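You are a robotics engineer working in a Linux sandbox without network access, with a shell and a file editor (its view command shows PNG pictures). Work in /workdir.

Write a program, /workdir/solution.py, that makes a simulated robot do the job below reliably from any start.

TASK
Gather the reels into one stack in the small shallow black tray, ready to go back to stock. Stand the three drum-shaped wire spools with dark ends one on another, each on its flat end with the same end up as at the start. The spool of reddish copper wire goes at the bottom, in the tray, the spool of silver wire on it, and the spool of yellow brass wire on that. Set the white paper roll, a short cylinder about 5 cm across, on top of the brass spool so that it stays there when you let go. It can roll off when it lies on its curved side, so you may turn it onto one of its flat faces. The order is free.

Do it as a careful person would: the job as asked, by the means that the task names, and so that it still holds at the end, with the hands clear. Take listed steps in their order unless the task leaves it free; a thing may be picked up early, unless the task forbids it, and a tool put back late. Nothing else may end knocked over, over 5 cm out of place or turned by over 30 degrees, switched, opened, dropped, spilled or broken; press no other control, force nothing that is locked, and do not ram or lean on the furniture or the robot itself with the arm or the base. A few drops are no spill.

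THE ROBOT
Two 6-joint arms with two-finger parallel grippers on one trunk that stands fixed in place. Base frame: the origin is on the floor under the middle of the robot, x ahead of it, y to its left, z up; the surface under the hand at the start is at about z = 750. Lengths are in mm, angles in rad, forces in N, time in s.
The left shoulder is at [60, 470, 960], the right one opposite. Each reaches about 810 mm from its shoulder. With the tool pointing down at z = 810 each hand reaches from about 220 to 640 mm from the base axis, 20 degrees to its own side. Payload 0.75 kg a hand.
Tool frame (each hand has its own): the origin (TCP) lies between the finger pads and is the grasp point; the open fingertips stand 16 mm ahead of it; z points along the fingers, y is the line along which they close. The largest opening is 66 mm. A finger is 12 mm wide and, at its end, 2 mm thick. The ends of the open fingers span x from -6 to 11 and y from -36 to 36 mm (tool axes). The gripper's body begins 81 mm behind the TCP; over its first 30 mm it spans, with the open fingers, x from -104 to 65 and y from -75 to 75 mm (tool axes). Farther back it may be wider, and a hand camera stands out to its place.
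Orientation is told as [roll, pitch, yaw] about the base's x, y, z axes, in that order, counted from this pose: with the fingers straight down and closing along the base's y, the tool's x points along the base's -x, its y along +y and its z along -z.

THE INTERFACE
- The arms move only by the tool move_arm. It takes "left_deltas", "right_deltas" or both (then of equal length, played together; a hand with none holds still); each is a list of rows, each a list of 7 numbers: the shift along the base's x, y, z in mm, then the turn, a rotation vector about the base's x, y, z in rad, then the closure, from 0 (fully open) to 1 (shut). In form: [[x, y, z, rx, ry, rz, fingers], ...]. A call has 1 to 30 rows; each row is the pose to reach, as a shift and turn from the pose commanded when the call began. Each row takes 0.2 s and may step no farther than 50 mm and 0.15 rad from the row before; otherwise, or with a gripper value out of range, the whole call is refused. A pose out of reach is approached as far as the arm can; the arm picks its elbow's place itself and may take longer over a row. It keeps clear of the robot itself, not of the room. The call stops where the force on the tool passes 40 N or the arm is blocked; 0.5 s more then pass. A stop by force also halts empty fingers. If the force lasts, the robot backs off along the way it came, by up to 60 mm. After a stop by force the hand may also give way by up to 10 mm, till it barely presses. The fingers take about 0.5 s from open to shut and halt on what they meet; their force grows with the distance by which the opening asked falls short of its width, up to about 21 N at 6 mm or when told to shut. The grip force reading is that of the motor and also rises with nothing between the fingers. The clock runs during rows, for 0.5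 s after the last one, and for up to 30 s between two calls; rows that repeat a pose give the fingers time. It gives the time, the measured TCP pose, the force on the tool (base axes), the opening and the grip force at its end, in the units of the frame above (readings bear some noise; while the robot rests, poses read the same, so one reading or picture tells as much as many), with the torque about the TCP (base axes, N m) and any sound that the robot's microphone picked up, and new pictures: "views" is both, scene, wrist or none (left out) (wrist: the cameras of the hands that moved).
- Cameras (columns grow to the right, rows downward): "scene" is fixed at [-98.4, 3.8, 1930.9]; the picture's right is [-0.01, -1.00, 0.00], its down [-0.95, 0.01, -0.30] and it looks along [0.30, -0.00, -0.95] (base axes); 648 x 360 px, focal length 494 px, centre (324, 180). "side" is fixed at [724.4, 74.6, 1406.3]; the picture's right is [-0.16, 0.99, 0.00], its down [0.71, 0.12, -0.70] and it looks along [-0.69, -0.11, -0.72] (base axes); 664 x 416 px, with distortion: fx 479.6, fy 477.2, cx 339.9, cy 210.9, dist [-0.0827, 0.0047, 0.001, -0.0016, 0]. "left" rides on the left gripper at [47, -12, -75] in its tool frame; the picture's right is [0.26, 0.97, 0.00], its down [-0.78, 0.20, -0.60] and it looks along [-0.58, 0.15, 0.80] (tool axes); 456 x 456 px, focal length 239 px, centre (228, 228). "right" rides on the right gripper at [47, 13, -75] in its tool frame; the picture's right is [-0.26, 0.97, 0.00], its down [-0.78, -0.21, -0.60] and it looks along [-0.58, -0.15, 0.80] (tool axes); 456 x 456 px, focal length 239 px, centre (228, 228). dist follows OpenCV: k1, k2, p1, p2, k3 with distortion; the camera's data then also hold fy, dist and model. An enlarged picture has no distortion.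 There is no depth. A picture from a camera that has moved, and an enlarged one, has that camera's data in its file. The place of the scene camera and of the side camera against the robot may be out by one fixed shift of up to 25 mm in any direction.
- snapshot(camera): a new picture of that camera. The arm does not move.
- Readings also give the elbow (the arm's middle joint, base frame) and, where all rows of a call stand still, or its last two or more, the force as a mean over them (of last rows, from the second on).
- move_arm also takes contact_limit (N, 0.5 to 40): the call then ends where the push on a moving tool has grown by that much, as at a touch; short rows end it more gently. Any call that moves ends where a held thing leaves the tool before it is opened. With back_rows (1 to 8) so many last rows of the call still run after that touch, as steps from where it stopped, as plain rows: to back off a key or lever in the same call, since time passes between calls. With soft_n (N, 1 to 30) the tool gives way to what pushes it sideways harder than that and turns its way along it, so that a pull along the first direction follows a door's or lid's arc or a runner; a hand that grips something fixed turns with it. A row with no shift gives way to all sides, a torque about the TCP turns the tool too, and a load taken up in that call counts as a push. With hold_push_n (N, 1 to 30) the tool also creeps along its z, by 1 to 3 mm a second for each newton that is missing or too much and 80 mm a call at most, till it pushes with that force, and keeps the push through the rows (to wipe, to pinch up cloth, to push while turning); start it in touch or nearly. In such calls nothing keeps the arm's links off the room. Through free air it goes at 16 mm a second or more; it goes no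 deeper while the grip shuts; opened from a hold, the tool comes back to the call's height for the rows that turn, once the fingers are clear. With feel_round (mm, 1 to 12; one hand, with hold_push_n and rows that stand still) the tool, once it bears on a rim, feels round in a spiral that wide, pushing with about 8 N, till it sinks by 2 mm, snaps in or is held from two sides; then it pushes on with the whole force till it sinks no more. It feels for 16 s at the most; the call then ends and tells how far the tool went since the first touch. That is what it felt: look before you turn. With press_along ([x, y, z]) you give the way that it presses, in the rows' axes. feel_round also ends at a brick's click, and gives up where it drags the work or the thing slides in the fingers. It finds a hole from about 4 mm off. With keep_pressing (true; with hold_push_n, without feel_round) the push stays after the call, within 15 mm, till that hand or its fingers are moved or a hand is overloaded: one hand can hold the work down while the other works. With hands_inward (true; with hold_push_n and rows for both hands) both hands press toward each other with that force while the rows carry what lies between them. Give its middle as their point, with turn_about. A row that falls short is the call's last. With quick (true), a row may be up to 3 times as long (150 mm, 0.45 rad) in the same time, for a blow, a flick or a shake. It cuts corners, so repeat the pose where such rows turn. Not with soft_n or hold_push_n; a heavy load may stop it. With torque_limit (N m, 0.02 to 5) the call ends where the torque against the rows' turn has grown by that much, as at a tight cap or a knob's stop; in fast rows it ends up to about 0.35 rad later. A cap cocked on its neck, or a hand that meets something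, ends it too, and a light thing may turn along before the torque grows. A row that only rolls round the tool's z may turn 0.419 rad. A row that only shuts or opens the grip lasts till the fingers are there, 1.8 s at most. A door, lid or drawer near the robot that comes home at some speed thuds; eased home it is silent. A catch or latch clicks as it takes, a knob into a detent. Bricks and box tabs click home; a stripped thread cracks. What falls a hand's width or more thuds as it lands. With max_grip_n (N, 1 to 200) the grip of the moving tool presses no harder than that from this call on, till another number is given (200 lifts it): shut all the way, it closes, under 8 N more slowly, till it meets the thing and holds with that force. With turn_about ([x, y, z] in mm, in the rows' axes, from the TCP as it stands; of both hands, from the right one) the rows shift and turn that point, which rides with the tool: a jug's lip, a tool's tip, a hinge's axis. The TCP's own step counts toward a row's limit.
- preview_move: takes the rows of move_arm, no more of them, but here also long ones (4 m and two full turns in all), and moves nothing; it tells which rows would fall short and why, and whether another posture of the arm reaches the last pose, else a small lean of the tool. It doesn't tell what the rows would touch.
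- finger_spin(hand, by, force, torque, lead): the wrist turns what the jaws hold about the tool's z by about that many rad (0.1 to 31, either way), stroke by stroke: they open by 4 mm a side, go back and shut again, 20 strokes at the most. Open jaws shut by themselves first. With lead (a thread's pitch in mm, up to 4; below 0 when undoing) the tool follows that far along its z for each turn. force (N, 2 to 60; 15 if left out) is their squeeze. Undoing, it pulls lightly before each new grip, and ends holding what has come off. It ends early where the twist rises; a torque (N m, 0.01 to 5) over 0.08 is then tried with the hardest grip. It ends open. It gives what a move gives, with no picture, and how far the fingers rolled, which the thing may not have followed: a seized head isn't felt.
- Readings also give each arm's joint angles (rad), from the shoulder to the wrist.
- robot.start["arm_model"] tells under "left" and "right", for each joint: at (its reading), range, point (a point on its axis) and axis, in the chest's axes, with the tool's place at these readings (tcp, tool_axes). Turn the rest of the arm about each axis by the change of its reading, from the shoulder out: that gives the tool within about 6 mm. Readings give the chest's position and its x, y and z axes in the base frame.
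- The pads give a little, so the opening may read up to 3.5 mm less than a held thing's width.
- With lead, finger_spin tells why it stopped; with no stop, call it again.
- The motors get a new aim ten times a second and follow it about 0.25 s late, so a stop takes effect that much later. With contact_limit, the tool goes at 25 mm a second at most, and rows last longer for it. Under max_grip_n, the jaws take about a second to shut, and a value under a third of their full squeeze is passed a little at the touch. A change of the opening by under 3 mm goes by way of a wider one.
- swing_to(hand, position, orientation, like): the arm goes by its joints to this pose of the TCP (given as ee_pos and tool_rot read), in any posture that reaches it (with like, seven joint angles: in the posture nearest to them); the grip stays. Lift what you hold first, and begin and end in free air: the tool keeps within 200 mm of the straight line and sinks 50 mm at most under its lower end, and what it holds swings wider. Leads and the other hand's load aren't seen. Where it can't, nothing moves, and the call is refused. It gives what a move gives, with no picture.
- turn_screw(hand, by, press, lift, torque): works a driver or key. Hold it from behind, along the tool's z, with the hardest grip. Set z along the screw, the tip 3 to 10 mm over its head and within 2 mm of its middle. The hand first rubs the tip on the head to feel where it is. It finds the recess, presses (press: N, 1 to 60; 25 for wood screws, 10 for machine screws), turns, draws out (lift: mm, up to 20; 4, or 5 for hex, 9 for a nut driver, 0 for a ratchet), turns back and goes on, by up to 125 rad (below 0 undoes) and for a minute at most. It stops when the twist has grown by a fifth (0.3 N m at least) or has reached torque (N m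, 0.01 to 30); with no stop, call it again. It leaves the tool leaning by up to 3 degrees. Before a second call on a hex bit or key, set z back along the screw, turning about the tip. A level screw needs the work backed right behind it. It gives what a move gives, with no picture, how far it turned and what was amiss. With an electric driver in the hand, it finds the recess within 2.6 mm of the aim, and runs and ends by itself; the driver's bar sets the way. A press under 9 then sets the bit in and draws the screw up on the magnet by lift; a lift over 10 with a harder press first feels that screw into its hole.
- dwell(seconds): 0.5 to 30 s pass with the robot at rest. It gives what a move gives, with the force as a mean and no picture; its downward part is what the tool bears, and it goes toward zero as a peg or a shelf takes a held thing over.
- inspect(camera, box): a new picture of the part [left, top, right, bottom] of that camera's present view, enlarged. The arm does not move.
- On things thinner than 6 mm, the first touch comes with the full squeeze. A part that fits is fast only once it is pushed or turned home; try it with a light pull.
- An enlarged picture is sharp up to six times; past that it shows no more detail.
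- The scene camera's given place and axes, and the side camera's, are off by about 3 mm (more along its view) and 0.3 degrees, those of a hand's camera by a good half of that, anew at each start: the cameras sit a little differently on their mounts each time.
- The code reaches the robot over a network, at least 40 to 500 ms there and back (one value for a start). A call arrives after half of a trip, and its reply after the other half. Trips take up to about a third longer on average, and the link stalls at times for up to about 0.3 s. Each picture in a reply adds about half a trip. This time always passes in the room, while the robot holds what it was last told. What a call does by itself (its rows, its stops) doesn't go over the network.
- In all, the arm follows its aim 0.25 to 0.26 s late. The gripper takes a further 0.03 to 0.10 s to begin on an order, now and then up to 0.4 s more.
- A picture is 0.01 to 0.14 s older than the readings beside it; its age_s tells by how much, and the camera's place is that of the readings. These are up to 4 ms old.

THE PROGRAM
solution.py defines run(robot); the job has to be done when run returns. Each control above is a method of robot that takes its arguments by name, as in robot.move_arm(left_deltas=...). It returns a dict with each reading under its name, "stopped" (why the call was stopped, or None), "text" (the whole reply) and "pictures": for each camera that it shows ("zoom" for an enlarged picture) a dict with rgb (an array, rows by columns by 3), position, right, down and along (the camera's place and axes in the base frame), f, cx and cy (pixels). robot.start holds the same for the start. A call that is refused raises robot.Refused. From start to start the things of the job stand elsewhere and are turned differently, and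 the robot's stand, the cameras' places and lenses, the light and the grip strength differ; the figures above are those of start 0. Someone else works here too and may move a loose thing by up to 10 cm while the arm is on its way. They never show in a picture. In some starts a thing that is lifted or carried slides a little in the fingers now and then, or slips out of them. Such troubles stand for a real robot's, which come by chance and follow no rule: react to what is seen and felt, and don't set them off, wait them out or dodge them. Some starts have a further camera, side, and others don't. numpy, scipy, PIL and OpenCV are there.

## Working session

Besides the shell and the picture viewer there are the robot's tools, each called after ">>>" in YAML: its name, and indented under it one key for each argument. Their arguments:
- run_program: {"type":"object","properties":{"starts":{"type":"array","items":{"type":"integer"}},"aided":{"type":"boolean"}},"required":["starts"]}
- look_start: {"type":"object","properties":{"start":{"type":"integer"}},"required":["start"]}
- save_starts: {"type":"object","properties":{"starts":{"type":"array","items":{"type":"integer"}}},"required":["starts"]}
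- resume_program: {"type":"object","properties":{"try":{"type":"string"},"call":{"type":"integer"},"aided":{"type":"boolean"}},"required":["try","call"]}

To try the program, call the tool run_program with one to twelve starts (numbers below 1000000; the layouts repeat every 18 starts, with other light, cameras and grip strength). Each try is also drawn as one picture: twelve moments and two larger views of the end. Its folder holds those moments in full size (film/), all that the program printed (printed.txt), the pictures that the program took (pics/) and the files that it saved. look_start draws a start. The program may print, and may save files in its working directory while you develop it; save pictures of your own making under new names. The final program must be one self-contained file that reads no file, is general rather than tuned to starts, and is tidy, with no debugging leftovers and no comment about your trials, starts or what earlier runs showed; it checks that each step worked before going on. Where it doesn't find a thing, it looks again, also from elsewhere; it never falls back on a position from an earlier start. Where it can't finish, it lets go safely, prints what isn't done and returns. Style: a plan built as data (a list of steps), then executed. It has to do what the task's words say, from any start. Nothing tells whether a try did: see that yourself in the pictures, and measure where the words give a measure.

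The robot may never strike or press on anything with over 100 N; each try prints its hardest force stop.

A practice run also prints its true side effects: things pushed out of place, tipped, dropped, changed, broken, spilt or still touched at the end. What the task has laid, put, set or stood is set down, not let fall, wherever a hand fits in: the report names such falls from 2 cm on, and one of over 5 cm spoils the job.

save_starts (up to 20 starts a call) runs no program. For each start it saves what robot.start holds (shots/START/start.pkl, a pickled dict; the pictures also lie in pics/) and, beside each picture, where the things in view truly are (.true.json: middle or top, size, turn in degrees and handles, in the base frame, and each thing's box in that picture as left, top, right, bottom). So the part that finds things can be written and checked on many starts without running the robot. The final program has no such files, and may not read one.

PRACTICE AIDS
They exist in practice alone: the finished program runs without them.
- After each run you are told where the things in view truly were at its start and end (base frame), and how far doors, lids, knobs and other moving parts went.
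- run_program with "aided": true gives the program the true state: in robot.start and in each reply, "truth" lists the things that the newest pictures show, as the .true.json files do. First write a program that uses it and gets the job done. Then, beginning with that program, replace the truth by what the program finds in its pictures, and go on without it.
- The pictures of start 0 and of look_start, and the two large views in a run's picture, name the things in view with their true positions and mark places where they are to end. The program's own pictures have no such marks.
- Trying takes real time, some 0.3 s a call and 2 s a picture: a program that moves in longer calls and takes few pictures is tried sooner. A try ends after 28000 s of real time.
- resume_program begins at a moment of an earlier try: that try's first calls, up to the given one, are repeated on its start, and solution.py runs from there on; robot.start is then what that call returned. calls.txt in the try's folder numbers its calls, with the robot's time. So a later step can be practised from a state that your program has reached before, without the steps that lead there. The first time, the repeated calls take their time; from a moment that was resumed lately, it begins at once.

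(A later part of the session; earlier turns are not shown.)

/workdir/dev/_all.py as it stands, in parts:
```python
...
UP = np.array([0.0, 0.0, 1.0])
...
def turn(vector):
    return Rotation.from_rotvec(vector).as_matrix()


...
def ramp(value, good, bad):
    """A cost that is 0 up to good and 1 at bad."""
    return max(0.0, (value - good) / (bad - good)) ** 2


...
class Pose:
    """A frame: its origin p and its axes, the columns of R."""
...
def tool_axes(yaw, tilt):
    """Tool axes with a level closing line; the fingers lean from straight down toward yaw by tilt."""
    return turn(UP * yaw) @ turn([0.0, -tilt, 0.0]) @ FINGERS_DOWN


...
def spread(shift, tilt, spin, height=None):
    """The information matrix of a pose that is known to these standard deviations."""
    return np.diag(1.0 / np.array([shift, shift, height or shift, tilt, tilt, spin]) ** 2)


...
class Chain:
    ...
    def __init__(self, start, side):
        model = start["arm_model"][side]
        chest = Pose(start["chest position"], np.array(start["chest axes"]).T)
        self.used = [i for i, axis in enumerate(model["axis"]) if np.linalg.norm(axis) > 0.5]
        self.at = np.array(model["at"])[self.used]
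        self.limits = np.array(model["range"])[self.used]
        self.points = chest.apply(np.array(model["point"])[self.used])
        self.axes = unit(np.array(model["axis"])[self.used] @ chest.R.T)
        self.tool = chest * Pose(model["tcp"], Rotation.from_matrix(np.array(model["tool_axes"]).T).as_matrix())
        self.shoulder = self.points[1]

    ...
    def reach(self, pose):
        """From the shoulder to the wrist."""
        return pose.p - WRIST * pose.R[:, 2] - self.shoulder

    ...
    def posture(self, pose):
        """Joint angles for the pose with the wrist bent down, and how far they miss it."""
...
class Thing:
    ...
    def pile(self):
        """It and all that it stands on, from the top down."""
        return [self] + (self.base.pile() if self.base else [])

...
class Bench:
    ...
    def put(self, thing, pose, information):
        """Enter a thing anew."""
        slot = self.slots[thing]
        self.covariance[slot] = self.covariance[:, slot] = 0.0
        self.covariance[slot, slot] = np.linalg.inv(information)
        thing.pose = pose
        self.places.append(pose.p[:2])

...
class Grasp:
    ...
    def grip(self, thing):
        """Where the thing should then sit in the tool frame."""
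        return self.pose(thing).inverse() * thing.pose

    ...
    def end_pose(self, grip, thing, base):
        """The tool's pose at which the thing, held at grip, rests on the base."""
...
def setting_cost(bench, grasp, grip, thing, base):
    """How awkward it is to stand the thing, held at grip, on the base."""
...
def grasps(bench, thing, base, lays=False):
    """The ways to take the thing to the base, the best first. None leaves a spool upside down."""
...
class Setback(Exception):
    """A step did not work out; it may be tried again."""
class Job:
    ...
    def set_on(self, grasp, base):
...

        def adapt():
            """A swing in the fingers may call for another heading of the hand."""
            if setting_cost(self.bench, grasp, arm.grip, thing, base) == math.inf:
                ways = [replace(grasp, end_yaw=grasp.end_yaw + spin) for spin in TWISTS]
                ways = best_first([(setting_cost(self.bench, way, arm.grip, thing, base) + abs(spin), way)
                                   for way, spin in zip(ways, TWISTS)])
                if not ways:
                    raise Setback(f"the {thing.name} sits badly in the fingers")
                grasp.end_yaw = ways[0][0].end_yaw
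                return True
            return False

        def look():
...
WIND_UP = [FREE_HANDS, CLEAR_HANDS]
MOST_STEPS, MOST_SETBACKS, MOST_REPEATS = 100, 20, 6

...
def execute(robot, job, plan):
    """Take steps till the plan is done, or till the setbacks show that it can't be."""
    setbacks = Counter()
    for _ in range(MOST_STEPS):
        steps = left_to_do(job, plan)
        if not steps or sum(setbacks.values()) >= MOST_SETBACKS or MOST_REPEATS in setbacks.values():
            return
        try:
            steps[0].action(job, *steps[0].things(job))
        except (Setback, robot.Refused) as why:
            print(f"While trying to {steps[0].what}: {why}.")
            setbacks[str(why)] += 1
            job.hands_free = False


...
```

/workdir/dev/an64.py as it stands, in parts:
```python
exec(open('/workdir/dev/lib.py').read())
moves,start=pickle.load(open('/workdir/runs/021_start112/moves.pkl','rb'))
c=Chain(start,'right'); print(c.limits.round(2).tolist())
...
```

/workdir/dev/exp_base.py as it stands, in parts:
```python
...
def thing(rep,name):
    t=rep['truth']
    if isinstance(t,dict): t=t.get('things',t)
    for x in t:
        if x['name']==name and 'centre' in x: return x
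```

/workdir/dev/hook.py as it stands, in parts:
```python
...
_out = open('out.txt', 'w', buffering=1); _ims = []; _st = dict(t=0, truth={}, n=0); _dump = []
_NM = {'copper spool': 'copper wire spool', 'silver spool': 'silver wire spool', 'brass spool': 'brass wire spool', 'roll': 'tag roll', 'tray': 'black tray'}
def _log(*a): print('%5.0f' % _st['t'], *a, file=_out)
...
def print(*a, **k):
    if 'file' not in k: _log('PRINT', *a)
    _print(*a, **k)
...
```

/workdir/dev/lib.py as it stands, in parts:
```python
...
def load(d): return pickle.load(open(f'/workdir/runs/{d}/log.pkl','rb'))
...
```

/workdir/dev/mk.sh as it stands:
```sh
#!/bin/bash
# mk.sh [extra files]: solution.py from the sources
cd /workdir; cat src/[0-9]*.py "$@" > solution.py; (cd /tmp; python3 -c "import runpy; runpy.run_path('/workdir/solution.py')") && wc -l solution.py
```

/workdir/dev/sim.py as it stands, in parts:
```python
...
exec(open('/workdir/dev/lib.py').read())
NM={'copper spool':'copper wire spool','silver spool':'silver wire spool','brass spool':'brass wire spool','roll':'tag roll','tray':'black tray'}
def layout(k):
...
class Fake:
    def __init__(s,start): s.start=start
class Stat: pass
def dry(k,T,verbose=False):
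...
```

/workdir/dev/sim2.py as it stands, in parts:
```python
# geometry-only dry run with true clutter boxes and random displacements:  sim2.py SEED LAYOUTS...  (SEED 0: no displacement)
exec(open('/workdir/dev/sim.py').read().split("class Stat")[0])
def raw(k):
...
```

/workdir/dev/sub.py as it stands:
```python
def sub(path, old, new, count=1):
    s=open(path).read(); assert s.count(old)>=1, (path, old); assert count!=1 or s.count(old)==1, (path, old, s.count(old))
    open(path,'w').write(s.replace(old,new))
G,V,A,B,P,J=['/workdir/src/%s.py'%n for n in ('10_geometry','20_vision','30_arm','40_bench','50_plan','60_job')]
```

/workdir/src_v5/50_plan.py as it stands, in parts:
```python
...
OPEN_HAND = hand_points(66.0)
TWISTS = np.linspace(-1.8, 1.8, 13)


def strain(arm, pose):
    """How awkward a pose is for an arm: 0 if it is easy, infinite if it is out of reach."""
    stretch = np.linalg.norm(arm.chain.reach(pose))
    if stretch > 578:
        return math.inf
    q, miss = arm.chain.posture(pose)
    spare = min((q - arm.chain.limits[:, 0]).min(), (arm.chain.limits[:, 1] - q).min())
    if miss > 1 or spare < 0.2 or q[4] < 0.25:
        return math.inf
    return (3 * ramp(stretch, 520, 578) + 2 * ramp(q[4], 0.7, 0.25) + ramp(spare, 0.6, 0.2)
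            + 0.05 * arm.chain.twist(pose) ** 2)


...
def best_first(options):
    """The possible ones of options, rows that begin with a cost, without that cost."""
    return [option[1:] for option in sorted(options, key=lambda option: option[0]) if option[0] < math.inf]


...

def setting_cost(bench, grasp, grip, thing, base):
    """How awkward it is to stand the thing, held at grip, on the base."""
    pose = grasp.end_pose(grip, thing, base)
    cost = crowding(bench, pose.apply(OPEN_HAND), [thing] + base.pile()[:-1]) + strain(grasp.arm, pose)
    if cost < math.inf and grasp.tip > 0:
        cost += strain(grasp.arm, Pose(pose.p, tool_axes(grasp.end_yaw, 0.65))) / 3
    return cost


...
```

```bash
cd /workdir && cat > dev/an65.py <<'EOF'
exec(open('/workdir/dev/sim.py').read().split("class Stat")[0])
moves,start=pickle.load(open('/workdir/runs/021_start112/moves.pkl','rb'))
st=pickle.load(open('/workdir/shots/4/start.pkl','rb')); st.update({k:v for k,v in start.items() if k in('arm_model','chest position','chest axes')})
job=Job(Fake(st)); T=job.things
job.bench.put(T['tray'],Pose([500,59,750],turn(UP*1.52)),spread(1,.01,.01)); prev=T['tray']
for dx in (-6,-3,0,3):
  prev=T['tray']
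  for n,z in (('copper spool',767),('silver spool',793),('brass spool',819)):
    job.bench.put(T[n],Pose([505+dx,57,z]),spread(1,.01,.01)); T[n].base=prev; prev=T[n]
  job.bench.put(T['roll'],Pose([478,-213,775],turn(UP*math.radians(-13))@turn([0,math.pi/2,0])),spread(1,.01,.01))
  print('dx',dx)
  for g in grasps(job.bench,T['roll'],prev)[:4]:
    p=g.end_pose(g.grip(T['roll']),T['roll'],prev); q,_=g.arm.chain.posture(p)
    print('  ',g.arm.side,'yaw %.2f tilt %.2f tip %.1f end %.2f'%(g.yaw,g.tilt,g.tip,g.end_yaw),'stretch %.1f q4 %.2f'%(np.linalg.norm(g.arm.chain.reach(p)),q[4]),'cost %.2f'%setting_cost(job.bench,g,g.grip(T['roll']),T['roll'],prev),'st65 %.1f'%np.linalg.norm(g.arm.chain.reach(Pose(p.p,tool_axes(g.end_yaw,.65)))),g.grip(T['roll']).p)
EOF
python3 dev/an65.py
```

```text
dx -6
   right yaw 3.14 tilt -0.25 tip 1.6 end 1.18 stretch 507.6 q4 0.56 cost 1.90 st65 575.5 [7.9 0.  1. ]
   right yaw 3.14 tilt -0.12 tip 1.6 end 0.58 stretch 506.0 q4 0.71 cost 1.81 st65 575.0 [ 8.  -0.   0.5]
   right yaw 0.00 tilt 0.00 tip 1.6 end 0.58 stretch 508.4 q4 0.86 cost 2.04 st65 574.6 [ 8. -0.  0.]
   right yaw 0.00 tilt -0.12 tip 1.6 end 0.58 stretch 506.0 q4 0.71 cost 1.81 st65 575.0 [ 8.  -0.   0.5]
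dx -3
   right yaw 3.14 tilt -0.25 tip 1.6 end 1.17 stretch 509.5 q4 0.56 cost 2.02 st65 577.4 [7.9 0.  1. ]
   right yaw 3.14 tilt -0.12 tip 1.6 end 0.57 stretch 507.9 q4 0.71 cost 1.91 st65 576.9 [ 8.  -0.   0.5]
   right yaw 0.00 tilt 0.00 tip 1.6 end 0.57 stretch 510.3 q4 0.86 cost 2.14 st65 576.5 [ 8. -0.  0.]
   right yaw 0.00 tilt -0.12 tip 1.6 end 0.57 stretch 507.9 q4 0.71 cost 1.91 st65 576.9 [ 8.  -0.   0.5]
dx 0
   right yaw 0.00 tilt 0.30 tip -1.6 end -1.97 stretch 511.7 q4 0.51 cost 1.39 st65 806.8 [ 0.2 -0.   1.2]
   right yaw 0.00 tilt 0.45 tip -1.6 end -1.97 stretch 519.4 q4 0.38 cost 1.89 st65 806.3 [0.4 0.  1.7]
   right yaw 3.14 tilt -0.75 tip 1.6 end 0.87 stretch 547.4 q4 0.37 cost 3.27 st65 574.5 [ 6.9 -0.   2.7]
   right yaw 0.00 tilt 0.60 tip -1.6 end -1.97 stretch 532.4 q4 0.35 cost 2.14 st65 805.8 [0.7 0.  2.3]
dx 3
   right yaw 0.00 tilt 0.30 tip -1.6 end -1.98 stretch 513.7 q4 0.51 cost 1.42 st65 808.7 [ 0.2 -0.   1.2]
   right yaw 0.00 tilt 0.45 tip -1.6 end -1.98 stretch 521.3 q4 0.37 cost 1.92 st65 808.2 [0.4 0.  1.7]
   right yaw 3.14 tilt -0.75 tip 1.6 end 0.87 stretch 549.3 q4 0.38 cost 3.42 st65 576.4 [ 6.9 -0.   2.7]
   right yaw 0.00 tilt 0.60 tip -1.6 end -1.98 stretch 534.3 q4 0.35 cost 2.19 st65 807.7 [0.7 0.  2.3]
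```

```bash
cd /workdir && cat > /tmp/ed.py <<'EOF'
exec(open('/workdir/dev/sub.py').read())
sub(P, '''TWISTS = np.linspace(-1.8, 1.8, 13)
''', '''TWISTS = np.linspace(-1.8, 1.8, 13)
PLANNED_REACH, FULL_REACH = 578.0, 590.0    # from shoulder to wrist; plans leave room for a grip that turns out otherwise
''')
sub(P, "def strain(arm, pose):", "def strain(arm, pose, reach=PLANNED_REACH):")
sub(P, "    if stretch > 578:\n", "    if stretch > reach:\n")
sub(P, "3 * ramp(stretch, 520, 578) + 2", "3 * ramp(stretch, 520, PLANNED_REACH) + 2")
sub(P, "def setting_cost(bench, grasp, grip, thing, base):", "def setting_cost(bench, grasp, grip, thing, base, reach=PLANNED_REACH):")
sub(P, "[thing] + base.pile()[:-1]) + strain(grasp.arm, pose)\n", "[thing] + base.pile()[:-1]) + strain(grasp.arm, pose, reach)\n")
sub(P, "tool_axes(grasp.end_yaw, 0.65))) / 3", "tool_axes(grasp.end_yaw, 0.65)), reach) / 3")
sub(J, '''        def adapt():
            """A swing in the fingers may call for another heading of the hand."""
            if setting_cost(self.bench, grasp, arm.grip, thing, base) == math.inf:
                ways = [replace(grasp, end_yaw=grasp.end_yaw + spin) for spin in TWISTS]
                ways = best_first([(setting_cost(self.bench, way, arm.grip, thing, base) + abs(spin), way)
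                                   for way, spin in zip(ways, TWISTS)])
                if not ways:
                    raise Setback(f"the {thing.name} sits badly in the fingers")
                grasp.end_yaw = ways[0][0].end_yaw
                return True
            return False
''', '''        def cost(spin):
            spun = replace(grasp, end_yaw=grasp.end_yaw + spin)
            return setting_cost(self.bench, spun, arm.grip, thing, base, FULL_REACH) + abs(spin)

        def adapt():
            """A swing in the fingers may call for another heading of the hand; tells whether it did."""
            if cost(0.0) < math.inf:
                return False
            spin = min(TWISTS, key=cost)
            if cost(spin) == math.inf:
                raise Setback(f"the {thing.name} sits badly in the fingers")
            grasp.end_yaw += spin
            return True
''')
sub(J, "MOST_STEPS, MOST_SETBACKS, MOST_REPEATS = 100, 20, 6", "MOST_STEPS, MOST_SETBACKS, MOST_REPEATS = 120, 24, 8")
EOF
python3 /tmp/ed.py; sed -i 's/^PLANNED_REACH, FULL_REACH = 578.0, 590.0 .*/PLANNED_REACH, FULL_REACH = 578.0, 590.0    # from shoulder to wrist; plans leave room for a slide in the fingers/' src/50_plan.py; dev/mk.sh dev/hook.py; cat src/*.py | awk 'length>120'; for r in 021_start105 021_start112 021_start116; do echo $r; grep -B4 PRINT runs/$r/out.txt | grep -E "PRINT|measure|TRUTH" | head -5 | sed 's/  */ /g; s/ wire spool//; s/While trying to //' | cut -c1-120; done
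```

```text
1740 solution.py
021_start105
 98 measure_grip [10.7 0.3 13.8] axis [-0.06 -0.00 -1.00]
 98 PRINT stand the silver spool on the copper spool: the silver spool sits badly in the fingers.
 256 v071 measure Tray sup 0.92 seen 0.76 d [-2.5 0.9 1.0] [-0.3 0.1 -0.5] sd [6.7 7.2 7.2]
 256 v072 measure Roll sup 0.94 seen 0.98 d [0.9 -0.6 0.4] [-0.0 0.1 -0.2] sd [4.6 4.7 2.2]
 262 PRINT The stack stands in the tray.
021_start112
 120 TRUTH brass [426.0, 234.0, 763.0] 51.0 0
 120 TRUTH brass [426.0, 230.0, 763.0] 51.0 0
 120 v037 measure Spool sup 0.11 seen 0.38 d [-20.2 -1.4 -10.2] [-0.0 1.8 -1.0] sd [5.7 6.7 4.0]
 120 PRINT stand the brass spool on the silver spool: the brass spool is not where it was.
 196 measure_grip [5.9 0.2 -2.1] axis [-1.00 0.00 0.01]
021_start116
 101 TRUTH silver [236.0, -194.0, 763.0] 66.0 0
 101 v023 measure Spool sup 0.14 seen 1.00 d [-3.1 4.9 3.0] [0.3 -0.6 2.0] sd [1.6 1.6 1.7]
 101 PRINT stand the silver spool on the copper spool: the silver spool is not where it was.
 289 v064 measure Tray sup 0.80 seen 0.75 d [0.2 -1.0 -1.2] [0.0 0.4 0.1] sd [6.4 5.7 5.3]
 289 v065 measure Roll sup 0.93 seen 0.88 d [0.2 -0.1 0.2] [0.0 0.1 -0.0] sd [4.6 4.6 2.6]
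```

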